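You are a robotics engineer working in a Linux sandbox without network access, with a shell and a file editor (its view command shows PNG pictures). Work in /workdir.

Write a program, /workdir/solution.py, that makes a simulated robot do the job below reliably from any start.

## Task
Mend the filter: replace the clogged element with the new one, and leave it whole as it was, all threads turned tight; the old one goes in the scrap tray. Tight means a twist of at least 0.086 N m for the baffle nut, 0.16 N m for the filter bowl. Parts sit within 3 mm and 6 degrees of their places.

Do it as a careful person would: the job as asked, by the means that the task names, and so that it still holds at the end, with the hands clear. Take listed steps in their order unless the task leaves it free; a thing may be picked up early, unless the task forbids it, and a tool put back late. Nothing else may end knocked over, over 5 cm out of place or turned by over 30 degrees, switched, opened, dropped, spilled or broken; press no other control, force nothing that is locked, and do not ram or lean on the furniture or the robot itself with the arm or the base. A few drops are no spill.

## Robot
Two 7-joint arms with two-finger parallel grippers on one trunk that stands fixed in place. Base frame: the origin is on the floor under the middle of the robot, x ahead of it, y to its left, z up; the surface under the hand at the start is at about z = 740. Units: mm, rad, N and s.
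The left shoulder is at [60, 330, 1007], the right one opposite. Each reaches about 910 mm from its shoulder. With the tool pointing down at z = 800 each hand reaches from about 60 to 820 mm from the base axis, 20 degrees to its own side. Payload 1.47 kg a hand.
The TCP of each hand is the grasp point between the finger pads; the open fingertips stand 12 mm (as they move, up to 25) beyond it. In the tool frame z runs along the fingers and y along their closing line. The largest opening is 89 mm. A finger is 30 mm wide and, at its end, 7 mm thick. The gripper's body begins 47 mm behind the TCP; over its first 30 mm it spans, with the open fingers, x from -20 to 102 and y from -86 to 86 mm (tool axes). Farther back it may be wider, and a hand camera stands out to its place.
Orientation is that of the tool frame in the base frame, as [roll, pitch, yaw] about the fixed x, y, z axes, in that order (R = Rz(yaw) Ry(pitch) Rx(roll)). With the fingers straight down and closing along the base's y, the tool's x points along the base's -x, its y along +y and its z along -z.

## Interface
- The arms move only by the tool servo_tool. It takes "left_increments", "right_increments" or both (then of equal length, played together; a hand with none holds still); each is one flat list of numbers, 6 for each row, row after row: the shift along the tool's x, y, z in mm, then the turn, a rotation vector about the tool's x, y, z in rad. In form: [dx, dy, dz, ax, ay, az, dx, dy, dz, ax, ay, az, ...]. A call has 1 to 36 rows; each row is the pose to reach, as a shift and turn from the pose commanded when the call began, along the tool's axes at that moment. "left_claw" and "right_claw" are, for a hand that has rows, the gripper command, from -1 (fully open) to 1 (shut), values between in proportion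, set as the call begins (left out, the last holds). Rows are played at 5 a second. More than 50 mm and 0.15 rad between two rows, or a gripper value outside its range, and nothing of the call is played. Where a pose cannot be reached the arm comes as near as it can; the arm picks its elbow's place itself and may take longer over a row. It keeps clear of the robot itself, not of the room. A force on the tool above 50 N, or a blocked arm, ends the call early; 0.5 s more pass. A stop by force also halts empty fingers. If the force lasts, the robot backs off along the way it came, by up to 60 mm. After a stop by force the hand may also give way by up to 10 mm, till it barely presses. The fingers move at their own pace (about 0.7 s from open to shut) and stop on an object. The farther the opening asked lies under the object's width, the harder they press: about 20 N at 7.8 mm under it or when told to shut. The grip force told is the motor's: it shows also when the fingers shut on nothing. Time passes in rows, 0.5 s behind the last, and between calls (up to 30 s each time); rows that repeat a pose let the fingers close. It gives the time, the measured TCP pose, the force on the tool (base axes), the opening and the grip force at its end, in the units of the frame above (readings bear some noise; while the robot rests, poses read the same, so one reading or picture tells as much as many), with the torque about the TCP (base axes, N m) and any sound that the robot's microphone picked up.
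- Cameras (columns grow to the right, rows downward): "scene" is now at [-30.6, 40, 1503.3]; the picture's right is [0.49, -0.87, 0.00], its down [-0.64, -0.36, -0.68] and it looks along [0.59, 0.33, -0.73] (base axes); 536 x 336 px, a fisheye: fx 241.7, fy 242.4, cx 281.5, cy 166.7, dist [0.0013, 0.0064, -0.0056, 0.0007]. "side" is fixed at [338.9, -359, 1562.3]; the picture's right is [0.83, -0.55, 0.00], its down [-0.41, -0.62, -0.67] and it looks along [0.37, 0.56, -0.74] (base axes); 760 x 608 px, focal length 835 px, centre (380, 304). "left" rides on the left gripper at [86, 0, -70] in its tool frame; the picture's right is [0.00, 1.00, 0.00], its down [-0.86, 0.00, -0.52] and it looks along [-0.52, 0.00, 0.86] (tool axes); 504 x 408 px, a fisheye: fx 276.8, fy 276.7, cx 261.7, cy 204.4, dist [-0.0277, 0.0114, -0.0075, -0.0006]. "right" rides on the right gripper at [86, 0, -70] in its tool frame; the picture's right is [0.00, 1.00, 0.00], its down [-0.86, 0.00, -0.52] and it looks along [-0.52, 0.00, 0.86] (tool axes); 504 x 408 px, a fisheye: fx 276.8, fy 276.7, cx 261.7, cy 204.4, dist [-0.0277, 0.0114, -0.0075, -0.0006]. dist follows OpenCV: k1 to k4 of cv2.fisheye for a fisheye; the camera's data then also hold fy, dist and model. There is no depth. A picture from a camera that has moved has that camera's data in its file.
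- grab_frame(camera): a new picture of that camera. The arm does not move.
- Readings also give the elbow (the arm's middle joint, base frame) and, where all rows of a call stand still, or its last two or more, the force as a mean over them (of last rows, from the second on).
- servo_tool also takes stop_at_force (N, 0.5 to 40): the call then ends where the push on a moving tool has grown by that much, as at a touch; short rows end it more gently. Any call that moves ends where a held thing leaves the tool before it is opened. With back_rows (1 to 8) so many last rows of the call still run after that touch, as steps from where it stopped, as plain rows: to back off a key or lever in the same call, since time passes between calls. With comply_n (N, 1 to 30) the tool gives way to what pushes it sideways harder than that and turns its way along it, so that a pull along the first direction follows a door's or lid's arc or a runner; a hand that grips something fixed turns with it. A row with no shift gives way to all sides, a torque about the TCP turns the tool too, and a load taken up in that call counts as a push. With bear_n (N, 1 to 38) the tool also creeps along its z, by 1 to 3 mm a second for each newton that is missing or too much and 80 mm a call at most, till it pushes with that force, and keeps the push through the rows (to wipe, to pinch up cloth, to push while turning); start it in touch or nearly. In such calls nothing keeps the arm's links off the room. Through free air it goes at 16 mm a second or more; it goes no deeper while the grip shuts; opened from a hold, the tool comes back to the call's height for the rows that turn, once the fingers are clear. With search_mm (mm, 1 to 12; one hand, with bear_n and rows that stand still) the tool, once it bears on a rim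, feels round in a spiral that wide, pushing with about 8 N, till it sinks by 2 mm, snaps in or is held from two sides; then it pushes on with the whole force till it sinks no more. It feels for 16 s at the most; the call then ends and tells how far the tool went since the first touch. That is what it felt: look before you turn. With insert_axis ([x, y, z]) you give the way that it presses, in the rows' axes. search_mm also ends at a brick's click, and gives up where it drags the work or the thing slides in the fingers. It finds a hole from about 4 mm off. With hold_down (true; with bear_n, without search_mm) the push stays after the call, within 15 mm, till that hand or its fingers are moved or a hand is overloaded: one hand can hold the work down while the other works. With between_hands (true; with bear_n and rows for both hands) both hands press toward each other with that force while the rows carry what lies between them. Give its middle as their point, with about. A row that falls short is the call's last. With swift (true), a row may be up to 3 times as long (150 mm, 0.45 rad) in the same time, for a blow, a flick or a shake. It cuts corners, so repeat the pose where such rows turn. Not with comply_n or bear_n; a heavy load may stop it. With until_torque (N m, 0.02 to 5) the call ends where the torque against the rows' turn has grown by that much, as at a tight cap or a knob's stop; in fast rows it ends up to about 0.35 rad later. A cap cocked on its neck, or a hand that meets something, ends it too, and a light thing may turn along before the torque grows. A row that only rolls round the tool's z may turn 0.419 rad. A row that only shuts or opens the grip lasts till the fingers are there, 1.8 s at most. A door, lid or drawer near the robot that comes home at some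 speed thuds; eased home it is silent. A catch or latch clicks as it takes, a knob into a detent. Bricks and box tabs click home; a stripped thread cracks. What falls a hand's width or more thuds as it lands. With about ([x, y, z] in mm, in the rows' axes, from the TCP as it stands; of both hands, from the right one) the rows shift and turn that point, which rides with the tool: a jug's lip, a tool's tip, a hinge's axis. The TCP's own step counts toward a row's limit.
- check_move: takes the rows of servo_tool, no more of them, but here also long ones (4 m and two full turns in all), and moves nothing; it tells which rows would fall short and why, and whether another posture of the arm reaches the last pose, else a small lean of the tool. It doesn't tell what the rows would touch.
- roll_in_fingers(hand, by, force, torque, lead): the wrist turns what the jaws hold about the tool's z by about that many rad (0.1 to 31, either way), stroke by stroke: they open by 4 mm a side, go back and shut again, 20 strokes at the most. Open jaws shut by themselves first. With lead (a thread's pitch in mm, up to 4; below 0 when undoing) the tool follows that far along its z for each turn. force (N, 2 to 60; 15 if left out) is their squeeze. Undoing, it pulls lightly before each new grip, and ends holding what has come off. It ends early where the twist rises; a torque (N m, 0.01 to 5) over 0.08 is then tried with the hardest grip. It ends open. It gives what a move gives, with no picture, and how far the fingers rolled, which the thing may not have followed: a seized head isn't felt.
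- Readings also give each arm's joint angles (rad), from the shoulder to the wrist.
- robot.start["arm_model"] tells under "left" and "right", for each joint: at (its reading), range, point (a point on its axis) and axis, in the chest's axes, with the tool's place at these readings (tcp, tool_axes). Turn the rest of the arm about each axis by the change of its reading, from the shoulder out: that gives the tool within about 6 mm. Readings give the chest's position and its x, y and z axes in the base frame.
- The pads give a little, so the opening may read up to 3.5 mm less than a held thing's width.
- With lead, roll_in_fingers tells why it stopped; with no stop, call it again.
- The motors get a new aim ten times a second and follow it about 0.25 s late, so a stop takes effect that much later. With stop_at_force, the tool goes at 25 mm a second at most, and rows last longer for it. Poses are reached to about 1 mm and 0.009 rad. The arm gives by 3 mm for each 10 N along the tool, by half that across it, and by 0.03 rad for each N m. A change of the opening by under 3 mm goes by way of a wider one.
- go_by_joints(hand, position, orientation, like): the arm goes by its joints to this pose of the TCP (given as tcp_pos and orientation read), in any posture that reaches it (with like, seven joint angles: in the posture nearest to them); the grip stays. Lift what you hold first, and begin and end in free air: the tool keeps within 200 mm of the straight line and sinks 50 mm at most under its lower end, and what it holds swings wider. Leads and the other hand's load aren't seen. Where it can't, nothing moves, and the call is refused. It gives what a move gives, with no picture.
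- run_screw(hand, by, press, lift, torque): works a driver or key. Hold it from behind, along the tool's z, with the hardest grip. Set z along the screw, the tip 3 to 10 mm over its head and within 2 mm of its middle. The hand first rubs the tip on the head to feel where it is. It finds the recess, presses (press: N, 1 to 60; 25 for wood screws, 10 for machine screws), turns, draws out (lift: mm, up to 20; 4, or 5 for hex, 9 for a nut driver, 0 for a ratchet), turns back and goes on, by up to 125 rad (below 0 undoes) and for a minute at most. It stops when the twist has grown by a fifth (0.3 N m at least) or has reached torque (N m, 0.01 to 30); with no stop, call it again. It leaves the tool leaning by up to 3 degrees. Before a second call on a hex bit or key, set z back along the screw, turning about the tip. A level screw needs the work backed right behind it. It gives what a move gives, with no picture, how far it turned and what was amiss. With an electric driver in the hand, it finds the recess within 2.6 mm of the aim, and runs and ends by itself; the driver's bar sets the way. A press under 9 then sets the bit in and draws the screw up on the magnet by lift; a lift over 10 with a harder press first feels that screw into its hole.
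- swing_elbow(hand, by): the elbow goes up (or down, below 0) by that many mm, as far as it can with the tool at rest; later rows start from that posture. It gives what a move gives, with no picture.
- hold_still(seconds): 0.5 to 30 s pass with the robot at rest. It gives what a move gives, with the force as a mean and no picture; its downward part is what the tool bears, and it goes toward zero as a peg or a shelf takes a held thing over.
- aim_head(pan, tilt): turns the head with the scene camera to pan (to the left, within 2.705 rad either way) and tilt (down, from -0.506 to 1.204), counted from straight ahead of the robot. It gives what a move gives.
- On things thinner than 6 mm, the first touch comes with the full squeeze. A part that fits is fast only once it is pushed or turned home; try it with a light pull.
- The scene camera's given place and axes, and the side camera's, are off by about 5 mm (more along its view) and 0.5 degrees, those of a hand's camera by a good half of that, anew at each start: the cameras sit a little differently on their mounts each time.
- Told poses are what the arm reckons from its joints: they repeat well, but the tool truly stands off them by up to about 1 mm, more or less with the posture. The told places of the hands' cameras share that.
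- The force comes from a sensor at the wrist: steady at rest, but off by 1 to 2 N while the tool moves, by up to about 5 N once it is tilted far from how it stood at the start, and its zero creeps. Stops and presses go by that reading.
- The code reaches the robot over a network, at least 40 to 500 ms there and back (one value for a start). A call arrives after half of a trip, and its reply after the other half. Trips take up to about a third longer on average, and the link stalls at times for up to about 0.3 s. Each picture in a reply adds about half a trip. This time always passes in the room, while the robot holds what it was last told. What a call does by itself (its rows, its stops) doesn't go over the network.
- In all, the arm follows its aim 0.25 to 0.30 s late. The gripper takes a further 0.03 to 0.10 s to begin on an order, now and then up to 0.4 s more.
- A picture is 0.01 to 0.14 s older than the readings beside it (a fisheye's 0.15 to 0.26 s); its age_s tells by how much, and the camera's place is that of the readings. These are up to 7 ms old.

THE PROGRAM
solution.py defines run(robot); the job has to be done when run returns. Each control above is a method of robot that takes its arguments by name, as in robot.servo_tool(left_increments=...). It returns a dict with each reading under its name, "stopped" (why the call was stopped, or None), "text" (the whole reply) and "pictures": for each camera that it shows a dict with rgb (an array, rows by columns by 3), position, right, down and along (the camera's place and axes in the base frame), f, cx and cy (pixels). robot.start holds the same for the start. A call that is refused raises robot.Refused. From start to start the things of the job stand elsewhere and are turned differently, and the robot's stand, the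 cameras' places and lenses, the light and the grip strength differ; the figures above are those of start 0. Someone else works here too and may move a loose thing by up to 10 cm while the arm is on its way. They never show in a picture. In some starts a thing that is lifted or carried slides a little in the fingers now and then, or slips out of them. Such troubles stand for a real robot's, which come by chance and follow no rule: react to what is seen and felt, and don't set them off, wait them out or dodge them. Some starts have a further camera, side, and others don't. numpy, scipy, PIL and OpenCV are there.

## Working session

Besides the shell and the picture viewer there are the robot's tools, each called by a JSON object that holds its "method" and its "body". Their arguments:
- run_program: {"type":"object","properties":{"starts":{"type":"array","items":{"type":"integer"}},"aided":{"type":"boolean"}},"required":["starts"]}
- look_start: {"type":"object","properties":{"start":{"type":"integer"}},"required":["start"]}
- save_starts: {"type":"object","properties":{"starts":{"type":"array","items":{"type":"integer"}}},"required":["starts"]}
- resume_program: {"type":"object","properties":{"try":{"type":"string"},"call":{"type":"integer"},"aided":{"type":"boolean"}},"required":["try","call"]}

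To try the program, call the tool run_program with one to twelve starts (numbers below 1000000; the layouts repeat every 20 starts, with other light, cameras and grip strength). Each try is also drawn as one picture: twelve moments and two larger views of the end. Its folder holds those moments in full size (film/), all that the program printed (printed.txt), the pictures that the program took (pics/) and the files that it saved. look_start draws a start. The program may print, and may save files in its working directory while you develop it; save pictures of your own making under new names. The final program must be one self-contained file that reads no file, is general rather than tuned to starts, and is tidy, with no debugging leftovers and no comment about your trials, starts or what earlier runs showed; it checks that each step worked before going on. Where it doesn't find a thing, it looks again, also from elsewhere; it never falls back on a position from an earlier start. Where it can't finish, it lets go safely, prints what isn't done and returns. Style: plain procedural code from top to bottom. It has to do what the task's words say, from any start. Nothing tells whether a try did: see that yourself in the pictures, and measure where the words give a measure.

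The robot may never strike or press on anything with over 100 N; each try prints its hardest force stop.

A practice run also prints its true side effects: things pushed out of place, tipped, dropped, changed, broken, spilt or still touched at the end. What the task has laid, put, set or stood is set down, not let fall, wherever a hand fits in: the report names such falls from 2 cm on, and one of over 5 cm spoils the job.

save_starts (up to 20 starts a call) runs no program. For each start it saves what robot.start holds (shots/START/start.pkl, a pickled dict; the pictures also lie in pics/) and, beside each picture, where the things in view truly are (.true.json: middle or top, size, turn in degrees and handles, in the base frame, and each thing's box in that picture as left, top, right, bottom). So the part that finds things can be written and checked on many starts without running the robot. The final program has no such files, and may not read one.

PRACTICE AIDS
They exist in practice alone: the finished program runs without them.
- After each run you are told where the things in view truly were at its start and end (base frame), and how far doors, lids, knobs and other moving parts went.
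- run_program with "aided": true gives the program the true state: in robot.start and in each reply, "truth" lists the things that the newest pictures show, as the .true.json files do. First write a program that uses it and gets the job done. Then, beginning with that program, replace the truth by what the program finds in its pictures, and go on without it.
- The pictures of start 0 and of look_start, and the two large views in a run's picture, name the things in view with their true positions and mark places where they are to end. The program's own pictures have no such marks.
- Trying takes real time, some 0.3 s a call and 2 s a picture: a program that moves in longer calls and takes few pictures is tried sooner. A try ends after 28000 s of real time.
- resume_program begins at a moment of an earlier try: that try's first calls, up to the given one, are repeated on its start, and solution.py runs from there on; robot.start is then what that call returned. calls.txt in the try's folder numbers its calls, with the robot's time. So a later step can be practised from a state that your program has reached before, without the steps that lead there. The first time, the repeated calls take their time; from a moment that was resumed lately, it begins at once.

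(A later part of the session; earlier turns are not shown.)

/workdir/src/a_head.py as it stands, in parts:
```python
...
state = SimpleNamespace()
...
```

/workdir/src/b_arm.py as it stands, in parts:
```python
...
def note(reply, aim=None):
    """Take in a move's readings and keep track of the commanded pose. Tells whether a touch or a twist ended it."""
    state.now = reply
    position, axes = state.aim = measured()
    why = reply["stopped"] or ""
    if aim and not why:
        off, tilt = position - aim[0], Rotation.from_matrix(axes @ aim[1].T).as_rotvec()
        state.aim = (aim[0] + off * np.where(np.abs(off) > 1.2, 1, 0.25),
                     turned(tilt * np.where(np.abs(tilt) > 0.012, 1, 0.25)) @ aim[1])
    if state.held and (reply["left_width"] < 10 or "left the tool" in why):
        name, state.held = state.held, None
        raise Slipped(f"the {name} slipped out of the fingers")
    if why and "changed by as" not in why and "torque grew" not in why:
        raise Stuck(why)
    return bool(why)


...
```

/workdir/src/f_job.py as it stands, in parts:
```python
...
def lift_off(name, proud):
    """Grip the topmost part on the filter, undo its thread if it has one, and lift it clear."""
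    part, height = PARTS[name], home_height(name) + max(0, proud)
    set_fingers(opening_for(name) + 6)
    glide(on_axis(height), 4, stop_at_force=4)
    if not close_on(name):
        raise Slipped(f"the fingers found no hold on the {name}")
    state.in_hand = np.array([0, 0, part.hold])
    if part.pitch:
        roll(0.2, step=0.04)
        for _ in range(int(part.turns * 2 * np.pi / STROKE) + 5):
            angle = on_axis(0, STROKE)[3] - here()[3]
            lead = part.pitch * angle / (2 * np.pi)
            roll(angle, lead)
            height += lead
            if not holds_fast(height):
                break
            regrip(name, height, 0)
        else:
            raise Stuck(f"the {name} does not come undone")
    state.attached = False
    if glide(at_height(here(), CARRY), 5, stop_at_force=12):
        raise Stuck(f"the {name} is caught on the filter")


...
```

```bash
        carve(view)
    glide(at_height(here(), CARRY + 20), width=WIDE_OPEN)
    for name in (TRAY, NEW):
        if not identify(name, views[:-4]):
            find(name, centre + [0, 100])


def take_off(name, put=park):
    """Take a part off the filter, if it is on, and put it down. Tells whether it was put down by hand."""
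    for _ in range(4):
        proud = feel_top(name)
        if proud is None:
            return False
        try:
            lift_off(name, proud)
            put(name)
            return True
        except Slipped as mishap:
            recover(mishap)
    raise Stuck(f"the {name} could not be taken off")


def remove(name):
    if not take_off(name):
        set_fingers(WIDE_OPEN)
        find(name, state.lost_at)


def discard(name):
    done = take_off(name, scrap)
    for _ in range(4):
        if done and in_tray():
            return
        try:
            scrap(name, pick_up(name))
            done = True
        except Slipped as mishap:
            recover(mishap)
    raise Stuck(f"the {name} is not in the scrap tray")


def install(name):
    """Put a loose part in its place on the filter, and make sure by touch that it is all the way down."""
    for _ in range(5):
        try:
            fetch(name)
            if screw_on(name) if PARTS[name].pitch else slide_on(name):
                release()
                proud = feel_top(name)
                if proud is not None and abs(proud) < 2:
                    return
            else:
                park(name)
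                continue
        except Slipped as mishap:
            recover(mishap)
        take_off(name)
    raise Stuck(f"the {name} does not go into its place")


def withdraw():
    """Set down or let go of whatever is held, and take the hand clear."""
    if state.held:
        feel_down(at_height(here(), 30), 5)
        release()
    rise()
    glide(at_height(here(), CARRY + 80), width=WIDE_OPEN)


def run(robot):
    vars(state).update(
        robot=robot, now=robot.start, chest=np.array(robot.start["chest position"]),
        arm={key: np.array(value) for key, value in robot.start["arm_model"]["left"].items()},
        origin=np.array([0, 0, 740.0]), mount=np.zeros(6), bench=None, held=None, places={},
        empty=np.zeros((len(LEVELS) - 1, *GRID.shape[:2]), bool))
    state.aim = measured()
    state.lost_at = here()[:2]
    steps = [(remove, BOWL), (remove, NUT), (discard, OLD), (install, NEW), (install, NUT), (install, BOWL)]
    try:
        survey()
        while steps:
            action, name = steps[0]
            action(name)
            steps.pop(0)
        print("The filter is mended.")
    except (Stuck, Slipped, robot.Refused) as reason:
        print(f"Stopped: {reason}. Not done:", ", ".join(f"{action.__name__} the {name}" for action, name in steps))
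    try:
        withdraw()
    except (Stuck, Slipped, robot.Refused) as reason:
        print(f"The hand could not be taken clear: {reason}.")
E
cat > dev/wrap.py <<'E'


# ======== dev wrapper
import sys as _sys, pickle as _pk, traceback as _tb
_LOG=[]; _T={}; _depth=[0]; _EV=[]; _mx={'out':0,'F':0}
def _r(x):
    if isinstance(x,np.ndarray): return np.round(x,2).tolist() if x.size<8 else '..'
    if isinstance(x,(float,np.floating)): return round(float(x),2)
    if isinstance(x,tuple): return tuple(_r(y) for y in x)
    if isinstance(x,list): return '[%d]'%len(x)
    if callable(x): return x.__name__
    return x
def _trace(n):
    f=globals()[n]
    def g(*a,**k):
        print(' '*_depth[0]+'>',n,*[_r(x) for x in a]); _depth[0]+=1
        try: v=f(*a,**k)
        finally: _depth[0]-=1
        if v is not None: print(' '*_depth[0]+'<',n,_r(v),(_r(tilt_of(v[0])) if n=='best_fit' and v[0] else ''))
        if n in('find','recover'): _EV.append('%s(%s)'%(n,str(a[0])[:22]))
        if n=='feel_top': _EV.append('%s'%_r(v))
        if n=='still_there' and not v: _EV.append('moved(%s)'%a[0][:7])
        if n=='tighten' and v: _EV.append('M%.2f'%(state.now['left_moment'][2]-a[1]))
        if n in('screw_on','slide_on','set_down','close_on') and not v: _EV.append('FAIL '+n)
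        return v
    g.__name__=n; globals()[n]=g
for _n in 'survey remove discard install take_off lift_off screw_on slide_on tighten feel_top feel_down holds_fast recover fetch park scrap set_down pick_up plan_grip close_on find identify still_there best_fit travel withdraw'.split(): _trace(_n)
class _Robot:
    def __init__(s,r): s.r=r; s.start=r.start; s.Refused=r.Refused; s.n=0
    def __getattr__(s,name):
        def call(**k):
            if '_hook' in globals(): _hook(s,name,k)
            r=getattr(s.r,name)(**k); s.n+=1
            for t in r.get('truth',[]):
                if 'centre' in t: _T[t['name']]=t
            ind=' '*_depth[0]
            if name=='grab_frame':
                _LOG.append(dict(tag='%d'%s.n,pic=r['pictures']['left'],hand=here(),w=state.now['left_width'],truth=dict(_T),mount=state.mount,origin=state.origin,places=dict(state.places)))
                print(ind+'#%d PIC %d'%(s.n,len(_LOG)-1),[(n[:3],[int(x) for x in t['centre']],t['tilt']) for n,t in _T.items() if n in LOOKS]); return r
            q=np.array(r['left_joint angles']); P,A,_,_=arm_chain(q); out=[int((P[1]-135*A[1])[1]),int((P[3]+145*A[3])[1]+25),int((P[5]+100*A[5])[1])]
            if s.n>8: _mx['out']=max(_mx['out'],*out)
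            _mx['F']=max(_mx['F'],round(float(np.linalg.norm(r['left_contact_force']))))
            p=np.array(r['left_tcp_pos']); R=Rotation.from_euler('xyz',r['left_orientation']).as_matrix(); ih=''
            if state.held in _T: ih='IN %s %s'%(np.round((np.array(_T[state.held]['centre'])-p)@R).astype(int),_T[state.held]['tilt'])
            print(ind+'#%d'%s.n,name[:5],{a[:9]:_r(b) for a,b in k.items() if a not in('hand','position','orientation')},'t',r['time'],_r(p-state.origin),'y%.2f'%np.arctan2(-R[0,1],R[1,1]),'F',r['left_contact_force'],'M',r['left_moment'][2],'w',r['left_width'],'q',np.round(q[[0,1,6]],1),out,ih,(r['stopped'] or '')[11:75])
            x=[l for l in r['text'].split('\n') if not l.startswith(('time','left','right','chest','head','stopped','hardest','stops so'))]
            if x: print(ind+'  X',x); _EV.extend(l[:40] for l in x if 'leant' in l or 'heard' in l)
            return r
        return call
_run=run
def run(robot):
    so=_sys.stdout; _sys.stdout=open('log.txt','w'); rb=_Robot(robot)
    try: _run(rb); '_after' in globals() and _after()
    except Exception: _tb.print_exc(file=_sys.stdout); _EV.append('EXC '+_tb.format_exc()[-200:])
    finally:
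        _pk.dump(_LOG,open('log.pkl','wb')); _pk.dump({k:v for k,v in vars(state).items() if k not in('robot','now')},open('state.pkl','wb')); _sys.stdout.close(); _sys.stdout=so
    print([l.strip()[:150] for l in open('log.txt') if l.startswith(('The ','Stopped'))],'calls',rb.n,'pics',len(_LOG),_mx,' '.join(_EV))
E
cat > dev/build.sh <<'E'
cd /workdir; cat src/[a-f]_*.py > solution.py
if [ -n "$1" ]; then cat dev/wrap.py >> solution.py; shift; for f in "$@"; do cat $f >> solution.py; done; fi
python3 -c "import solution"; wc -l solution.py
E
sh dev/build.sh dev
```

```text
1115 solution.py
```

{"method": "run_program", "body": {"starts": [0], "aided": true}}

```text
start 0: the program ran to its end; ended at 426 s after 210 calls; force stops 0; side effects: none; picture: runs/010_start0/film.png
truly, at the start (base frame, mm): new element middle [557.0, 135.0, 757.0], turned 148.0 degrees; baffle nut middle [548.0, 40.0, 827.0], turned -90.0 degrees; filter bowl middle [548.0, 40.0, 828.0], turned -90.0 degrees; clogged element middle [548.0, 40.0, 801.0], turned -90.0 degrees; scrap tray top [691.0, 201.0, 744.0], turned -123.0 degrees; ejector plate middle [393.0, -173.0, 772.0], turned -90.0 degrees; core plate middle [508.0, -163.0, 749.0], turned -90.0 degrees; spares tray middle [478.0, 200.0, 746.0], turned -90.0 degrees; cavity plate middle [623.0, -163.0, 751.0], turned -90.0 degrees; scrap tray middle [691.0, 201.0, 755.0], turned -123.0 degrees
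truly, at the end (base frame, mm): new element middle [548.0, 40.0, 801.0], turned 47.0 degrees; baffle nut middle [548.0, 40.0, 833.0], turned 52.0 degrees; filter bowl middle [433.0, 40.0, 784.0], turned -50.0 degrees; clogged element middle [691.0, 200.0, 761.0], turned -48.0 degrees; scrap tray top [691.0, 201.0, 744.0], turned -123.0 degrees; spares tray middle [478.0, 200.0, 746.0], turned -90.0 degrees; core plate middle [508.0, -163.0, 749.0], turned -90.0 degrees; cavity plate middle [623.0, -163.0, 751.0], turned -90.0 degrees; scrap tray middle [691.0, 201.0, 755.0], turned -123.0 degrees; ejector plate middle [393.0, -173.0, 772.0], turned -90.0 degrees; spacer block middle [393.0, -573.0, 757.0], turned -90.0 degrees; leaflet middle [894.0, 253.0, 873.0], turned -91.0 degrees; spacer block middle [393.0, -643.0, 757.0], turned -90.0 degrees
['Stopped: stopped in row 3 (left hand): it sank and bears again, or is held from two sides; the commanded pose is now the measured one. Not done: insta'] calls 210 pics 19 {'out': 437, 'F': 6} -0.69 -0.1 -0.5 0.23 0.03
```

```bash
cd /workdir
cat > dev/lg.sh <<'E'
awk -v a="$2" -v b="$3" '{ if (match($0,/^ *#[0-9]+/)) {s=substr($0,RSTART,RLENGTH); gsub(/[ #]/,"",s); n=s+0} if (n>=a && n<=b) print }' /workdir/runs/$1/log.txt | grep -v "> travel" | sed "s/'left_incr': '\[\([0-9]*\)\]'/\1/; s/servo //; s/(left hand): //; s/the force on the tool changed.*/TOUCH/; s/, / /g; s/^ *//; s/'//g; s/stop_at_f/sf/; s/left_claw/claw/" | cut -c1-${4:-170}
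E
sh dev/lg.sh 010_start0 0 62 150 | grep -v PIC; sh dev/lg.sh 010_start0 198 212 200
```

```text
> survey
#1 {right_inc: [72]} t 3.1 [407.7 218.9 355.4] y0.00 F [-0.2 0.2 0.0] M 0.0 w 88.7 q [ 0.7 -0.4 -2.7] [227 543 340]  
#2 go_by {like: [7]} t 4.7 [407.6 218.3 355.5] y0.00 F [-0.1 -0.2 0.1] M 0.0 w 88.7 q [ 0.3 -0.4 -2.8] [200 508 336]  
#3 go_by {like: [7]} t 6.2 [407.7 218.7 355.5] y0.00 F [0.0 0.1 0.0] M 0.0 w 88.7 q [-0.1 -0.4 -3. ] [196 470 330]  
#4 {18} t 7.7 [438.6 138.9 342.2] y0.15 F [0.1 -0.4 -0.1] M 0.0 w 88.7 q [-0.1 -0.2 -2.6] [195 461 259]  
#5 {18} t 9.3 [470.0 59.9 330.2] y0.32 F [-0.2 -0.2 -0.3] M 0.0 w 88.7 q [-0.   0.  -2.2] [195 445 185]  
> best_fit filter [96] [1] [6]
< best_fit (([550.99 40.89 -4.92] ..) 0.86) 0.0
#7 go_by {like: [7]} t 12.2 [470.1 60.4 330.3] y0.32 F [-0.3 0.1 -0.3] M 0.0 w 88.7 q [ 0.3  0.  -2.2] [199 443 186]  
#8 go_by {like: [7]} t 13.8 [469.8 60.0 330.3] y0.32 F [-0.1 -0.3 0.0] M 0.0 w 88.7 q [ 0.7  0.  -2.2] [228 440 186]  
#9 go_by {like: [7]} t 15.3 [470.0 59.9 330.2] y0.32 F [0.0 0.0 -0.1] M 0.0 w 88.7 q [ 1.1  0.  -2.3] [264 437 185]  
#10 go_by {like: [7]} t 16.8 [470.3 60.0 330.0] y0.32 F [0.1 -0.1 -0.2] M -0.01 w 88.7 q [ 1.5  0.1 -2.3] [326 430 185]  
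#11 {18} t 18.2 [520.3 135.6 309.4] y0.45 F [-0.3 -0.3 0.2] M 0.0 w 88.7 q [ 1.4  0.1 -2.4] [304 435 254]  
#12 {18} t 19.6 [571.1 210.3 289.8] y0.56 F [0.5 0.1 -0.1] M 0.01 w 88.7 q [ 1.2  0.3 -2.5] [278 407 311]  
#14 {24} t 22.0 [572.5 115.9 290.4] y1.02 F [0.0 0.1 0.1] M 0.0 w 88.7 q [ 1.2  0.5 -2. ] [285 355 223]  
#15 {24} t 23.6 [574.0 20.2 289.8] y1.46 F [0.1 -0.3 -0.3] M -0.01 w 88.7 q [ 1.2  0.7 -1.4] [281 302 134]  
#17 {78} t 27.9 [551.6 41.5 250.2] y3.07 F [0.1 0.1 -0.1] M 0.0 w 88.7 q [ 1.5  0.8 -0. ] [316 254 147]  
#19 {54} t 31.5 [550.8 41.1 210.4] y-2.07 F [-0.1 0.0 -0.2] M 0.01 w 88.7 q [1.5 1.  1. ] [320 197 138]  
#20 {54} t 34.2 [550.8 40.8 170.1] y-0.91 F [-0.2 -0.1 0.0] M 0.0 w 88.7 q [1.5 1.1 2.1] [322 152 131]  
#22 {84} t 38.6 [551.2 40.8 170.5] y-2.62 F [0.1 -0.3 -0.1] M 0.0 w 88.7 q [1.5 1.  0.5] [320 200 138]  
#24 {72} t 42.7 [550.9 41.3 170.5] y2.17 F [-0.1 -0.1 -0.1] M -0.01 w 88.7 q [ 1.4  0.8 -0.9] [312 249 146]  
#26 {78} t 47.0 [550.7 40.3 170.2] y0.57 F [0.0 0.1 -0.3] M 0.0 w 88.7 q [ 1.3  0.6 -2.4] [294 304 154]  
> feel_top filter bowl
#28 {6} t 48.9 [547.6 40.2 187.3] y0.56 F [-0.1 -0.1 -0.1] M -0.01 w 88.7 q [ 1.3  0.6 -2.4] [295 312 154]  
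#29 {6 claw: 1.0} t 50.5 [547.8 40.3 187.3] y0.56 F [0.1 -0.1 -0.1] M 0.0 w 0.0 q [ 1.3  0.6 -2.4] [295 312 154]  
> feel_down [547.73 40.65 156.79 0.56 0.0] 5
#30 {30 sf: 3} t 52.3 [547.8 40.9 168.5] y0.56 F [0.0 -0.1 0.1] M -0.01 w 0.0 q [ 1.3  0.6 -2.4] [294 307 153]  
#31 {90 sf: 2.5} t 55.8 [548.1 41.1 156.1] y0.56 F [0.1 0.0 0.2] M 0.01 w 0.0 q [ 1.3  0.6 -2.4] [294 300 153]  row 14 TOUCH
< feel_down -0.69 
#32 {6} t 56.9 [547.4 39.9 167.6] y0.56 F [-0.1 -0.2 -0.1] M 0.0 w 0.0 q [ 1.3  0.6 -2.4] [295 305 153]  
< feel_top -0.69 
#33 {6 claw: -1.0} t 58.2 [546.6 39.9 190.49] y0.56 F [-0.3 -0.1 0.0] M 0.0 w 87.7 q [ 1.3  0.5 -2.3] [296 315 154]  
> identify scrap tray [4]
> best_fit scrap tray [16] [4] [6]
< best_fit (([690.52 200.4 15.0] ..) 0.89) 0.0
< identify True 
> identify new element [4]
> best_fit new element [55] [4] [6]
< best_fit (([556.61 134.96 17.0] ..) 0.88) 0.0
< identify True 
> remove filter bowl
> take_off filter bowl
> feel_top filter bowl
#34 {6} t 60.0 [548.4 41.4 187.39] y0.57 F [0.1 -0.1 -0.1] M 0.0 w 88.7 q [ 1.3  0.5 -2.4] [295 314 155]  
#35 {6 claw: 1.0} t 61.6 [547.7 41.0 187.09] y0.57 F [0.1 -0.2 -0.1] M 0.01 w 0.0 q [ 1.3  0.5 -2.3] [294 314 156]  
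> feel_down [547.73 40.65 156.79 0.56 0.0] 5
#36 {30 sf: 3} t 63.4 [548.1 40.4 168.69] y0.57 F [0.2 -0.2 0.0] M 0.01 w 0.0 q [ 1.3  0.6 -2.4] [292 308 153]  
#37 {90 sf: 2.5} t 66.8 [547.5 41.2 156.69] y0.57 F [0.1 -0.1 0.5] M 0.0 w 0.0 q [ 1.3  0.6 -2.4] [294 302 153]  row 13 TOUCH
< feel_down -0.1 
#38 {6} t 67.8 [547.4 40.1 168.59] y0.56 F [-0.2 -0.1 0.1] M -0.01 w 0.0 q [ 1.3  0.6 -2.4] [294 308 154]  
< feel_top -0.1 
> lift_off filter bowl -0.1
#39 {6 claw: -0.61} t 69.5 [547.7 40.3 168.59] y0.56 F [-0.1 -0.2 0.1] M -0.01 w 71.3 q [ 1.3  0.6 -2.4] [294 308 155]  
#40 {114 sf: 4} t 74.1 [547.8 40.9 95.29] y0.56 F [-0.1 -0.1 -0.2] M 0.0 w 71.3 q [ 1.3  0.7 -2.4] [288 281 152]  
> close_on filter bowl
#41 {6 claw: 1.0} t 76.1 [547.9 40.6 95.49] y0.57 F [-0.1 -0.2 0.3] M 0.24 w 50.8 q [ 1.3  0.7 -2.4] [288 281 151]  
< close_on True 
#42 {36} t 78.2 [547.9 40.6 95.49] y0.76 F [0.1 0.2 -0.1] M -0.25 w 50.8 q [ 1.3  0.7 -2.2] [290 277 151] IN [0 0 7] 0 
#43 {60} t 81.0 [547.8 40.4 97.39] y-1.71 F [0.4 0.1 -0.2] M -0.04 w 50.8 q [1.5 1.1 1.3] [322 156 132] IN [0 0 7] 0 
> holds_fast 96.82
#44 {24 sf: 4} t 82.6 [547.8 40.4 97.39] y-1.71 F [0.0 -0.2 -0.9] M 0.03 w 50.8 q [1.5 1.1 1.3] [322 157 132] IN [0 0 7] 0 row 4 TOUCH
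#45 {6} t 83.7 [547.8 40.4 97.39] y-1.72 F [0.2 0.1 -0.5] M 0.02 w 50.8 q [1.5 1.1 1.3] [322 157 132] IN [0 0 7] 0 
< holds_fast True 
#46 {84 claw: -0.47} t 87.5 [547.7 40.8 97.09] y0.56 F [0.2 -0.3 -0.1] M 0.0 w 65.2 q [ 1.3  0.7 -2.4] [288 281 151]  
#47 {6} t 88.5 [547.8 40.9 97.19] y0.56 F [0.0 -0.1 -0.3] M -0.01 w 65.2 q [ 1.3  0.7 -2.4] [288 281 151]  
> close_on filter bowl
#48 {6 claw: 1.0} t 90.3 [548.1 40.5 96.19] y0.56 F [0.0 -0.2 -0.1] M 0.01 w 50.0 q [ 1.3  0.7 -2.4] [288 280 150]  
< close_on True 
#49 {60} t 93.2 [548.0 40.2 98.49] y-1.72 F [0.1 0.2 0.5] M 0.02 w 50.0 q [1.5 1.1 1.3] [322 156 131] IN [0 0 6] 0 
> holds_fast 98.73
#50 {30 sf: 4} t 94.7 [548.0 40.2 98.49] y-1.72 F [0.4 -0.1 -0.2] M 0.0 w 50.0 q [1.5 1.1 1.3] [322 156 131] IN [0 0 6] 0 row 3 TOUCH
#51 {6} t 95.7 [547.9 40.2 98.49] y-1.72 F [3.9 -3.2 -1.2] M -0.03 w 50.0 q [1.5 1.1 1.3] [322 156 131] IN [0 0 6] 0 
< holds_fast True 
#52 {84 claw: -0.47} t 100.0 [547.3 40.8 98.79] y0.56 F [-0.3 -0.2 0.1] M -0.01 w 65.5 q [ 1.3  0.7 -2.4] [289 282 152]  
#53 {6} t 101.0 [547.4 41.2 98.69] y0.57 F [-0.1 0.1 -0.3] M -0.01 w 66.1 q [ 1.3  0.7 -2.4] [289 282 152]  
> close_on filter bowl
#54 {6 claw: 1.0} t 103.0 [547.8 40.6 98.99] y0.57 F [2.2 -1.9 -0.3] M 0.01 w 50.8 q [ 1.3  0.7 -2.4] [289 282 152]  
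< close_on True 
#55 {60} t 106.0 [547.7 40.2 101.09] y-1.71 F [1.4 -1.9 0.8] M -0.04 w 50.8 q [1.5 1.1 1.3] [322 157 132] IN [0 0 6] 0 
> holds_fast 100.63
#56 {30 sf: 4} t 107.5 [547.7 40.2 101.09] y-1.71 F [0.4 -0.8 -0.1] M 0.02 w 50.8 q [1.5 1.1 1.3] [322 158 133] IN [0 0 6] 0 row 4 TOUCH
#57 {6} t 108.5 [547.7 40.2 101.09] y-1.71 F [2.3 -2.3 -0.6] M 0.01 w 50.8 q [1.5 1.1 1.3] [322 158 132] IN [0 0 6] 0 
< holds_fast True 
#58 {84 claw: -0.47} t 112.4 [547.6 41.9 101.09] y0.56 F [-0.4 0.0 0.0] M 0.0 w 66.1 q [ 1.3  0.7 -2.4] [289 284 153]  
#59 {6} t 113.4 [547.5 40.3 100.39] y0.56 F [-0.1 -0.2 -0.1] M -0.01 w 66.1 q [ 1.3  0.7 -2.4] [289 282 151]  
> close_on filter bowl
#60 {6 claw: 1.0} t 115.5 [547.6 40.3 100.49] y0.57 F [0.0 0.0 -0.2] M -0.02 w 50.8 q [ 1.3  0.7 -2.4] [289 282 151]  
< close_on True 
#61 {60} t 118.3 [547.6 40.6 102.29] y-1.72 F [-0.3 0.8 -0.2] M 0.0 w 50.8 q [1.5 1.1 1.3] [323 157 131] IN [-1  0  6] 0 
> holds_fast 102.54
#62 {30 sf: 4} t 120.2 [547.6 40.4 107.79] y-1.72 F [0.0 -0.1 -0.6] M -0.02 w 50.8 q [1.5 1.1 1.3] [323 159 132] IN [0 0 6] 0 
< holds_fast False 
#198 {84 sf: 3} t 396.9 [664.2 69.6 30.19] y1.29 F [-0.2 0.2 0.0] M 0.01 w 37.6 q [ 0.8  1.  -1.7] [237 294 176]  
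> close_on baffle nut
#199 {6 claw: 1.0} t 398.3 [664.2 69.5 30.49] y1.29 F [-0.1 -0.1 0.0] M 0.01 w 22.3 q [ 0.8  1.  -1.7] [237 294 176]  
< close_on True 
#200 {72} t 401.5 [664.4 69.9 169.79] y1.29 F [-0.2 -0.1 -0.1] M 0.0 w 22.3 q [ 0.8  0.8 -1.7] [236 323 180] IN [ 1  0 21] 0 
< pick_up 0.0 
> screw_on baffle nut
#201 {78} t 404.9 [606.1 55.7 169.19] y2.93 F [0.1 0.1 -0.2] M 0.0 w 22.3 q [ 1.2  0.8 -0.1] [278 271 161] IN [ 1  0 21] 0 
#202 {78} t 408.4 [547.4 40.4 170.09] y-1.72 F [0.1 -0.1 0.0] M 0.0 w 22.3 q [1.5 0.9 1.4] [321 216 140] IN [ 1  0 21] 0 
> feel_down [547.73 40.65 114.5 4.56 0.0] 5
#203 {66 sf: 3} t 411.4 [547.3 40.0 126.79] y-1.72 F [0.0 0.3 -0.2] M 0.0 w 22.3 q [1.5 0.9 1.4] [319 204 137] IN [ 0  1 21] 0 
#204 {90 sf: 2.5} t 414.6 [547.6 40.4 114.79] y-1.72 F [1.1 -1.3 -0.7] M -0.04 w 22.0 q [1.5 0.9 1.4] [318 201 137] IN [ 0  0 21] 0 row 12 TOUCH
< feel_down 0.29 
#205 {18 bear_n: 4 search_mm: 4} t 418.8 [547.4 40.5 114.59] y-1.73 F [0.1 -0.2 0.5] M -0.02 w 22.0 q [1.5 0.9 1.4] [318 202 138] IN [ 0  0 21] 0 row 3 it sank and bears again or is held from two 
X [the left tool went since the first touch: [-0.2 0.1 -0.1]]
Stopped: stopped in row 3 it sank and bears again or is held from two sides; the commanded pose is now the measured one. Not done: install the baffle nut install the filter bowl
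> withdraw
> feel_down [547.4 40.5 30.0 4.55 -0.0] 5
#206 {114 sf: 3} t 420.1 [547.5 40.5 114.49] y-1.74 F [0.5 -0.3 0.3] M -0.05 w 22.0 q [1.5 0.9 1.4] [318 203 138] IN [ 0  0 21] 0 row 2 TOUCH
#207 {114 sf: 3} t 421.3 [547.7 40.5 114.49] y-1.73 F [-0.2 0.2 0.5] M -0.05 w 22.0 q [1.5 0.9 1.4] [317 204 138] IN [ 0  0 21] 0 row 2 TOUCH
< feel_down 84.49 
#208 {6 claw: 0.19} t 422.5 [547.7 40.5 114.39] y-1.73 F [0.0 0.2 -0.1] M 0.0 w 36.0 q [1.5 0.9 1.4] [317 204 138]  
#209 {18} t 423.9 [547.9 40.8 169.89] y-1.73 F [-0.3 0.3 -0.3] M 0.0 w 36.0 q [1.5 0.8 1.4] [319 226 141]  
#210 {18 claw: -1.0} t 425.4 [548.0 40.4 250.79] y-1.73 F [0.0 -0.1 0.1] M 0.0 w 88.7 q [1.5 0.8 1.5] [317 251 146]  
```

```bash
cd /workdir; python3 - <<'E'
s=open('src/b_arm.py').read()
s=s.replace('''    if why and "changed by as" not in why and "torque grew" not in why:''','''    if "blocked" in why or "passed its limit" in why:''')
open('src/b_arm.py','w').write(s)
s=open('src/f_job.py').read()
s=s.replace("    state.attached = False\n","")
open('src/f_job.py','w').write(s)
E
sh dev/build.sh dev
```

```text
1114 solution.py
```

{"method": "run_program", "body": {"starts": [2,11,13,14,16], "aided": true}}

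```text
start 2: the program ran to its end; ended at 428 s after 196 calls; force stops 0; side effects: none; picture: runs/011_start2/film.png
truly, at the start (base frame, mm): new element middle [640.0, -1.0, 757.0], turned 135.0 degrees; baffle nut middle [548.0, -10.0, 827.0], turned -90.0 degrees; filter bowl middle [548.0, -10.0, 828.0], turned -90.0 degrees; clogged element middle [548.0, -10.0, 801.0], turned -90.0 degrees; scrap tray top [623.0, 165.0, 744.0], turned -77.0 degrees; ejector plate middle [393.0, -223.0, 772.0], turned -90.0 degrees; core plate middle [508.0, -213.0, 749.0], turned -90.0 degrees; spares tray middle [478.0, 150.0, 746.0], turned -90.0 degrees; cavity plate middle [623.0, -213.0, 751.0], turned -90.0 degrees
truly, at the end (base frame, mm): new element middle [640.0, -1.0, 757.0], turned 135.0 degrees; baffle nut middle [360.0, -72.0, 749.0], turned 57.0 degrees; filter bowl middle [431.0, -9.0, 784.0], turned -49.0 degrees; clogged element middle [623.0, 164.0, 761.0], turned -26.0 degrees; scrap tray top [623.0, 165.0, 744.0], turned -77.0 degrees; spares tray middle [478.0, 150.0, 746.0], turned -90.0 degrees; ejector plate middle [393.0, -223.0, 772.0], turned -90.0 degrees; core plate middle [508.0, -213.0, 749.0], turned -90.0 degrees; scrap tray middle [623.0, 165.0, 755.0], turned -77.0 degrees; spacer block middle [393.0, -623.0, 757.0], turned -90.0 degrees
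['Stopped: stopped in row 8 (left hand): the arm was blocked; the commanded pose is now the measured one. Not done: install the new element, install the'] calls 196 pics 21 {'out': 438, 'F': 6} -0.19 find(new element) 0.1 -0.0 0.43 the left wrist leant on something, up to

start 11: the program ran to its end; ended at 710 s after 336 calls; force stops 0; side effects: none; picture: runs/011_start11/film.png
truly, at the start (base frame, mm): new element middle [738.0, 93.0, 757.0], turned -97.0 degrees; baffle nut middle [648.0, 90.0, 827.0], turned -90.0 degrees; filter bowl middle [648.0, 90.0, 828.0], turned -90.0 degrees; clogged element middle [648.0, 90.0, 801.0], turned -90.0 degrees; scrap tray top [699.0, 233.0, 744.0], turned -95.0 degrees; ejector plate middle [493.0, -123.0, 772.0], turned -90.0 degrees
truly, at the end (base frame, mm): new element middle [647.0, 90.0, 801.0], turned 146.0 degrees; baffle nut middle [648.0, 90.0, 827.0], turned -4.0 degrees; filter bowl middle [648.0, 90.0, 828.0], turned 146.0 degrees; clogged element middle [699.0, 233.0, 761.0], turned 37.0 degrees; scrap tray top [699.0, 233.0, 744.0], turned -95.0 degrees; scrap tray middle [699.0, 233.0, 755.0], turned -95.0 degrees; spares tray middle [578.0, 250.0, 746.0], turned -90.0 degrees; core plate middle [608.0, -113.0, 749.0], turned -90.0 degrees; cavity plate middle [723.0, -113.0, 751.0], turned -90.0 degrees; ejector plate middle [493.0, -123.0, 772.0], turned -90.0 degrees; leaflet middle [928.0, 274.0, 873.0], turned -79.0 degrees; spacer block middle [493.0, -523.0, 757.0], turned -90.0 degrees; spacer block middle [493.0, -593.0, 757.0], turned -90.0 degrees
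['The filter is mended.'] calls 336 pics 25 {'out': 442, 'F': 8} -0.49 0.1 0.0 0.43 0.43 M0.18 0.0 M0.28 0.2

start 13: the program ran to its end; ended at 577 s after 305 calls; force stops 0; side effects: none; picture: runs/011_start13/film.png
truly, at the start (base frame, mm): new element middle [484.0, 364.0, 757.0], turned -124.0 degrees; baffle nut middle [448.0, 40.0, 827.0], turned -90.0 degrees; filter bowl middle [448.0, 40.0, 828.0], turned -90.0 degrees; clogged element middle [448.0, 40.0, 801.0], turned -90.0 degrees; scrap tray top [510.0, 253.0, 744.0], turned -69.0 degrees; cavity plate middle [523.0, -163.0, 751.0], turned -90.0 degrees; core plate middle [408.0, -163.0, 749.0], turned -90.0 degrees; scrap tray middle [510.0, 253.0, 755.0], turned -69.0 degrees; ejector plate middle [293.0, -173.0, 772.0], turned -90.0 degrees; spares tray middle [378.0, 200.0, 746.0], turned -90.0 degrees
truly, at the end (base frame, mm): new element middle [449.0, 40.0, 801.0], turned -176.0 degrees; baffle nut middle [448.0, 40.0, 827.0], turned 33.0 degrees; filter bowl middle [448.0, 40.0, 828.0], turned 144.0 degrees; clogged element middle [509.0, 251.0, 761.0], turned -97.0 degrees; scrap tray top [510.0, 253.0, 744.0], turned -69.0 degrees; spares tray middle [378.0, 200.0, 746.0], turned -90.0 degrees; core plate middle [408.0, -163.0, 749.0], turned -90.0 degrees; cavity plate middle [523.0, -163.0, 751.0], turned -90.0 degrees; scrap tray middle [510.0, 253.0, 755.0], turned -69.0 degrees; leaflet middle [747.0, 165.0, 873.0], turned -76.0 degrees; ejector plate middle [293.0, -173.0, 772.0], turned -90.0 degrees; spacer block middle [293.0, -573.0, 757.0], turned -90.0 degrees; spacer block middle [293.0, -643.0, 757.0], turned -90.0 degrees
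['The filter is mended.'] calls 305 pics 21 {'out': 476, 'F': 5} -0.19 -0.0 -0.3 0.33 0.43 M0.17 -0.3 M0.30 -0.1

start 14: the program ran to its end; ended at 646 s after 331 calls; force stops 0; side effects: none; picture: runs/011_start14/film.png
truly, at the start (base frame, mm): new element middle [734.0, 99.0, 757.0], turned 127.0 degrees; baffle nut middle [598.0, -10.0, 827.0], turned -90.0 degrees; filter bowl middle [598.0, -10.0, 828.0], turned -90.0 degrees; clogged element middle [598.0, -10.0, 801.0], turned -90.0 degrees; scrap tray top [467.0, -46.0, 744.0], turned -172.0 degrees; ejector plate middle [443.0, -223.0, 772.0], turned -90.0 degrees; scrap tray middle [467.0, -46.0, 755.0], turned -172.0 degrees; core plate middle [558.0, -213.0, 749.0], turned -90.0 degrees; spares tray middle [528.0, 150.0, 746.0], turned -90.0 degrees; cavity plate middle [673.0, -213.0, 751.0], turned -90.0 degrees
truly, at the end (base frame, mm): new element middle [598.0, -10.0, 801.0], turned -81.0 degrees; baffle nut middle [598.0, -10.0, 827.0], turned 38.0 degrees; filter bowl middle [598.0, -10.0, 828.0], turned 123.0 degrees; clogged element middle [467.0, -44.0, 761.0], turned -35.0 degrees; scrap tray top [467.0, -46.0, 744.0], turned -172.0 degrees; scrap tray middle [467.0, -46.0, 755.0], turned -172.0 degrees; spares tray middle [528.0, 150.0, 746.0], turned -90.0 degrees; core plate middle [558.0, -213.0, 749.0], turned -90.0 degrees; cavity plate middle [673.0, -213.0, 751.0], turned -90.0 degrees; ejector plate middle [443.0, -223.0, 772.0], turned -90.0 degrees; leaflet middle [944.0, 205.0, 873.0], turned -82.0 degrees; spacer block middle [443.0, -623.0, 757.0], turned -90.0 degrees
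['The filter is mended.'] calls 331 pics 25 {'out': 450, 'F': 8} -0.09 -0.2 -0.1 0.23 0.53 M0.19 -0.2 M0.50 -0.3

start 16: the program ran to its end; ended at 711 s after 373 calls; force stops 0; side effects: none; picture: runs/011_start16/film.png
truly, at the start (base frame, mm): new element middle [388.0, 67.0, 757.0], turned -114.0 degrees; baffle nut middle [448.0, 90.0, 827.0], turned -90.0 degrees; filter bowl middle [448.0, 90.0, 828.0], turned -90.0 degrees; clogged element middle [448.0, 90.0, 801.0], turned -90.0 degrees; scrap tray top [521.0, 223.0, 744.0], turned -97.0 degrees; core plate middle [408.0, -113.0, 749.0], turned -90.0 degrees; ejector plate middle [293.0, -123.0, 772.0], turned -90.0 degrees; cavity plate middle [523.0, -113.0, 751.0], turned -90.0 degrees; spares tray middle [378.0, 250.0, 746.0], turned -90.0 degrees; scrap tray middle [521.0, 223.0, 755.0], turned -97.0 degrees
truly, at the end (base frame, mm): new element middle [448.0, 90.0, 801.0], turned -83.0 degrees; baffle nut middle [448.0, 90.0, 827.0], turned 12.0 degrees; filter bowl middle [448.0, 90.0, 828.0], turned 110.0 degrees; clogged element middle [522.0, 222.0, 761.0], turned -48.0 degrees; scrap tray top [521.0, 223.0, 744.0], turned -97.0 degrees; scrap tray middle [521.0, 223.0, 755.0], turned -97.0 degrees; spares tray middle [378.0, 250.0, 746.0], turned -90.0 degrees; core plate middle [408.0, -113.0, 749.0], turned -90.0 degrees; cavity plate middle [523.0, -113.0, 751.0], turned -90.0 degrees; ejector plate middle [293.0, -123.0, 772.0], turned -90.0 degrees; leaflet middle [732.0, 247.0, 873.0], turned -94.0 degrees; spacer block middle [293.0, -523.0, 757.0], turned -90.0 degrees; spacer block middle [293.0, -593.0, 757.0], turned -90.0 degrees; pin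 holder middle [508.0, -583.0, 754.0], turned -90.0 degrees
['The filter is mended.'] calls 373 pics 45 {'out': 449, 'F': 7} -0.09 find(new element) -0.2 -0.2 0.33 0.53 M0.16 -0.4 M0.28 0.0
```

```bash
cd /workdir; sh dev/lg.sh 011_start2 184 194 190 | grep -v PIC; echo; grep -n "" runs/011_start14/log.txt | grep -A32 "> screw_on filter bowl" | cut -d: -f2- | grep "#" | awk 'NR==1{print $1}'; n=$(grep -A3 "> screw_on filter bowl" runs/011_start14/log.txt | grep -o "#[0-9]*" | head -1 | tr -d '#'); sh dev/lg.sh 011_start14 $((n+2)) $((n+21)) 190 | grep -v "close_on\|holds_f"; grep -A8 "identify new" runs/011_start2/log.txt runs/011_start16/log.txt | grep "< best" | cut -c1-120
```

```text
> best_fit new element [3] [1] [6]
< best_fit (([305.43 370.02 12.5] ..) 0.39) 1.57
> best_fit filter bowl [1] [1] [6]
< best_fit (([552.68 26.59 44.0] ..) 0.04) 0.0
> best_fit baffle nut [1] [1] [6]
< best_fit (([446.86 -7.99 9.0] ..) 0.17) 0.0
< still_there True 
> set_down clogged element [622.56 165.06 44.0 1.61 0.0]
#185 {6} t 403.8 [622.6 165.2 89.09] y1.61 F [0.3 -0.2 -0.2] M 0.03 w 24.9 q [ 0.9  0.7 -1.6] [242 342 262] IN [ 0  1 23] 1 
> feel_down [622.56 165.06 44.0 1.61 0.0] 8
#186 {54 sf: 3} t 406.6 [622.5 164.5 56.19] y1.61 F [0.1 -0.2 -0.1] M 0.03 w 24.9 q [ 0.8  0.7 -1.6] [240 336 261] IN [ 0  1 22] 1 
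#187 {102 sf: 2.5} t 410.2 [622.9 165.0 43.59] y1.61 F [0.1 -0.3 0.5] M 0.02 w 24.9 q [ 0.8  0.8 -1.6] [240 329 259] IN [ 1  1 22] 1 row 13 TOUCH
< feel_down -0.41 
#188 {6 claw: 0.13} t 411.6 [622.9 164.9 43.59] y1.61 F [0.3 -0.4 0.1] M 0.02 w 39.3 q [ 0.8  0.8 -1.6] [240 329 259]  
#189 {36} t 413.7 [622.9 164.1 170.49] y1.61 F [0.2 -0.2 -0.1] M 0.02 w 39.3 q [ 0.9  0.6 -1.5] [247 359 264]  
< set_down True 
> still_there clogged element
> best_fit new element [3] [1] [6]
< best_fit (([304.68 246.15 12.5] ..) 0.55) 1.57
> best_fit filter bowl [2] [1] [6]
< best_fit (([558.11 32.89 44.0] ..) 0.16) 0.0
> best_fit baffle nut [2] [1] [6]
< best_fit (([436.1 17.33 9.0] ..) 0.33) 0.0
< still_there True 
< take_off True 
> install new element
> fetch new element
> pick_up new element
> plan_grip new element
< plan_grip [303.33 343.79 30.69 4.74 -0.35] 
#191 {54} t 417.9 [516.4 223.9 169.69] y2.65 F [0.0 -0.4 -0.5] M 0.01 w 39.3 q [ 1.3  0.3 -0.5] [299 387 309]  
#192 go_by {like: [7]} t 419.1 [516.6 223.6 169.89] y2.66 F [0.2 -0.2 -0.3] M 0.02 w 39.3 q [ 1.4  0.4 -0.5] [302 380 307]  
#193 {54} t 421.9 [410.5 284.7 170.49] y-2.59 F [0.1 -0.5 -0.3] M 0.01 w 39.3 q [1.9 0.5 0.2] [374 360 380]  
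#194 go_by {like: [7]} t 423.2 [409.9 283.9 170.79] y-2.59 F [0.0 0.0 -0.5] M 0.03 w 39.3 q [1.8 0.6 0.1] [364 323 371]  

#293
#295 {90 sf: 3} t 556.1 [597.9 -9.4 113.59] y-1.75 F [0.2 -0.3 -0.6] M 0.01 w 50.7 q [0.9 0.7 1.7] [249 303 110] IN [-1  0  7] 0 
#296 {90 sf: 2.5} t 559.4 [598.0 -9.9 101.19] y-1.75 F [0.4 0.1 0.3] M 0.01 w 50.7 q [0.9 0.8 1.7] [248 300 110] IN [0 0 7] 0 row 13 TOUCH
< feel_down -0.71 
#297 {18 bear_n: 4 search_mm: 4} t 576.8 [598.3 -9.9 101.09] y-1.77 F [-1.2 0.0 4.5] M -0.01 w 50.7 q [0.9 0.8 1.7] [247 301 108] IN [0 0 7] 0 
X [the left tool went since the first touch: [0.3 0.0 0.0]]
#298 {60 until_tor: 0.07} t 581.0 [597.7 -10.3 99.49] y0.54 F [-2.4 -0.1 5.3] M 0.03 w 50.7 q [ 0.4  0.7 -1.9] [204 378 113] IN [0 0 7] 0 
#299 {30 sf: 4} t 582.8 [597.7 -10.2 99.49] y0.53 F [0.2 -1.4 0.1] M -0.01 w 50.7 q [ 0.4  0.7 -1.9] [204 378 113] IN [0 0 7] 0 row 5 TOUCH
#300 {6} t 583.6 [597.9 -10.2 99.49] y0.54 F [-3.2 -0.1 0.9] M -0.02 w 50.7 q [ 0.4  0.7 -1.9] [204 378 114] IN [0 0 7] 0 
#301 {84 claw: -0.47} t 587.7 [599.0 -9.1 98.99] y-1.74 F [0.1 -0.3 0.2] M 0.01 w 66.0 q [0.9 0.8 1.8] [245 305 110]  
#302 {6} t 588.5 [597.8 -8.8 100.59] y-1.74 F [0.0 0.1 -0.3] M 0.01 w 66.0 q [0.9 0.7 1.8] [245 306 111]  
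#303 {6 claw: 1.0} t 590.2 [598.2 -8.8 100.49] y-1.74 F [2.9 0.3 -0.1] M 0.0 w 49.9 q [0.9 0.7 1.8] [245 306 111]  
#304 {60 until_tor: 0.07} t 594.1 [596.8 -10.7 98.39] y0.53 F [0.6 -3.7 0.1] M 0.04 w 49.9 q [ 0.4  0.7 -1.9] [204 379 115] IN [-1  0  7] 0 
#305 {84 claw: -0.47} t 597.8 [598.3 -7.9 98.09] y-1.74 F [0.6 0.4 -0.2] M 0.01 w 64.7 q [0.9 0.8 1.8] [245 304 111]  
#306 {6} t 598.7 [597.3 -9.8 97.99] y-1.75 F [-0.2 0.2 -0.4] M 0.01 w 65.3 q [0.9 0.8 1.8] [245 304 110]  
#307 {6 claw: 1.0} t 600.5 [598.1 -9.9 98.49] y-1.74 F [2.8 0.4 2.1] M -0.01 w 50.4 q [0.9 0.8 1.8] [246 304 110]  
#308 {162 until_tor: 0.07} t 611.1 [598.0 -10.0 96.69] y0.53 F [3.4 1.4 1.3] M 0.05 w 50.4 q [ 0.4  0.7 -1.9] [203 381 115] IN [0 0 8] 0 
#309 {84 claw: -0.47} t 614.7 [597.9 -10.0 96.19] y-1.74 F [0.0 -0.5 -0.3] M 0.01 w 65.5 q [0.9 0.8 1.8] [245 303 110]  
#310 {6} t 615.5 [597.2 -10.0 95.69] y-1.74 F [-0.2 -0.2 -0.2] M 0.0 w 65.5 q [0.9 0.8 1.8] [246 303 110]  
#311 {6 claw: 1.0} t 617.1 [598.0 -10.1 96.19] y-1.74 F [4.5 -2.2 -0.3] M -0.02 w 50.7 q [0.9 0.8 1.8] [246 303 110]  
#312 {162 until_tor: 0.07} t 618.9 [598.0 -10.1 95.89] y-2.17 F [0.8 -0.3 -0.3] M -0.06 w 50.7 q [0.8 0.7 1.4] [239 313 111] IN [0 0 8] 0 row 4 the torque grew by the amount asked; the comm
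> tighten filter bowl 0.02
#313 {12} t 620.0 [598.0 -10.1 95.89] y-2.22 F [0.4 -0.4 -0.3] M 0.1 w 50.7 q [0.8 0.7 1.3] [239 315 111] IN [0 0 8] 0 
#314 {12} t 621.0 [598.0 -10.1 95.89] y-2.27 F [0.3 -0.2 -0.2] M 0.14 w 50.7 q [0.8 0.7 1.3] [238 316 111] IN [0 0 8] 0 
runs/011_start2/log.txt-  < best_fit (([820.64, -145.55, 12.5], '..'), 0.49) 1.57
runs/011_start2/log.txt-  < best_fit (([825.28, -147.32, 6.88], '..'), 0.51) 1.57
runs/011_start2/log.txt-  < best_fit (([797.85, -248.13, 23.15], '..'), 0.55) 0.91
runs/011_start2/log.txt-   < best_fit (([864.53, -103.22, 12.5], '..'), 0.46) 1.57
runs/011_start2/log.txt-   < best_fit (([835.81, -94.9, 38.7], '..'), 0.53) 1.57
runs/011_start2/log.txt-   < best_fit (([834.24, -94.16, 40.07], '..'), 0.53) 1.51
runs/011_start2/log.txt-   < best_fit (([303.58, 333.96, 12.5], '..'), 0.59) 1.57
runs/011_start2/log.txt-   < best_fit (([302.54, 334.23, 11.49], '..'), 0.59) 1.57
runs/011_start2/log.txt-   < best_fit (([302.38, 334.3, 11.26], '..'), 0.59) 1.58
runs/011_start16/log.txt-  < best_fit (([647.39, 284.24, 12.5], '..'), 0.5) 1.57
runs/011_start16/log.txt-  < best_fit (([641.97, 53.3, 10.52], '..'), 0.5) 1.57
runs/011_start16/log.txt-  < best_fit (([639.13, 53.28, 11.32], '..'), 0.5) 2.01
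runs/011_start16/log.txt-   < best_fit (([647.03, 281.79, 12.5], '..'), 0.45) 1.57
runs/011_start16/log.txt-   < best_fit (([634.38, 60.76, 9.51], '..'), 0.46) 1.57
runs/011_start16/log.txt-   < best_fit (([641.2, 277.66, 22.34], '..'), 0.48) 2.3
runs/011_start16/log.txt-   < best_fit (([658.25, 644.37, 12.5], '..'), 0.38) 1.57
runs/011_start16/log.txt-   < best_fit (([657.21, 635.12, 20.32], '..'), 0.38) 1.57
runs/011_start16/log.txt-   < best_fit (([723.84, 70.82, 6.89], '..'), 0.37) 1.57
runs/011_start16/log.txt-   < best_fit (([387.76, 66.57, 17.0], '..'), 0.44) 0.0
runs/011_start16/log.txt-   < best_fit (([390.04, 65.86, 21.38], '..'), 0.49) 0.0
runs/011_start16/log.txt-   < best_fit (([390.31, 65.83, 21.03], '..'), 0.5) 0.08
runs/011_start16/log.txt-   < best_fit (([645.97, 276.63, 12.5], '..'), 0.45) 1.57
runs/011_start16/log.txt-   < best_fit (([635.33, 60.88, 7.87], '..'), 0.47) 1.57
runs/011_start16/log.txt-   < best_fit (([635.2, 61.05, 8.17], '..'), 0.47) 1.51
runs/011_start16/log.txt-   < best_fit (([642.19, 52.5, 12.5], '..'), 0.48) 1.57
runs/011_start16/log.txt-   < best_fit (([648.24, 53.09, 7.04], '..'), 0.51) 1.57
runs/011_start16/log.txt-   < best_fit (([672.54, 120.54, 29.94], '..'), 0.52) 2.1
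runs/011_start16/log.txt-   < best_fit (([674.22, 644.74, 12.5], '..'), 0.42) 1.57
runs/011_start16/log.txt-   < best_fit (([676.06, 641.96, 14.94], '..'), 0.41) 1.57
runs/011_start16/log.txt-   < best_fit (([666.18, 630.89, 25.18], '..'), 0.41) 1.02
runs/011_start16/log.txt-   < best_fit (([646.77, 280.02, 12.5], '..'), 0.45) 1.57
runs/011_start16/log.txt-   < best_fit (([646.07, 280.53, 13.68], '..'), 0.45) 1.57
runs/011_start16/log.txt-   < best_fit (([651.81, 125.81, 49.54], '..'), 0.5) 2.31
runs/011_start16/log.txt-   < best_fit (([387.87, 67.19, 17.0], '..'), 0.72) 0.0
runs/011_start16/log.txt-   < best_fit (([388.28, 66.64, 18.19], '..'), 0.73) 0.0
runs/011_start16/log.txt-   < best_fit (([388.39, 66.6, 18.14], '..'), 0.74) 0.04
```

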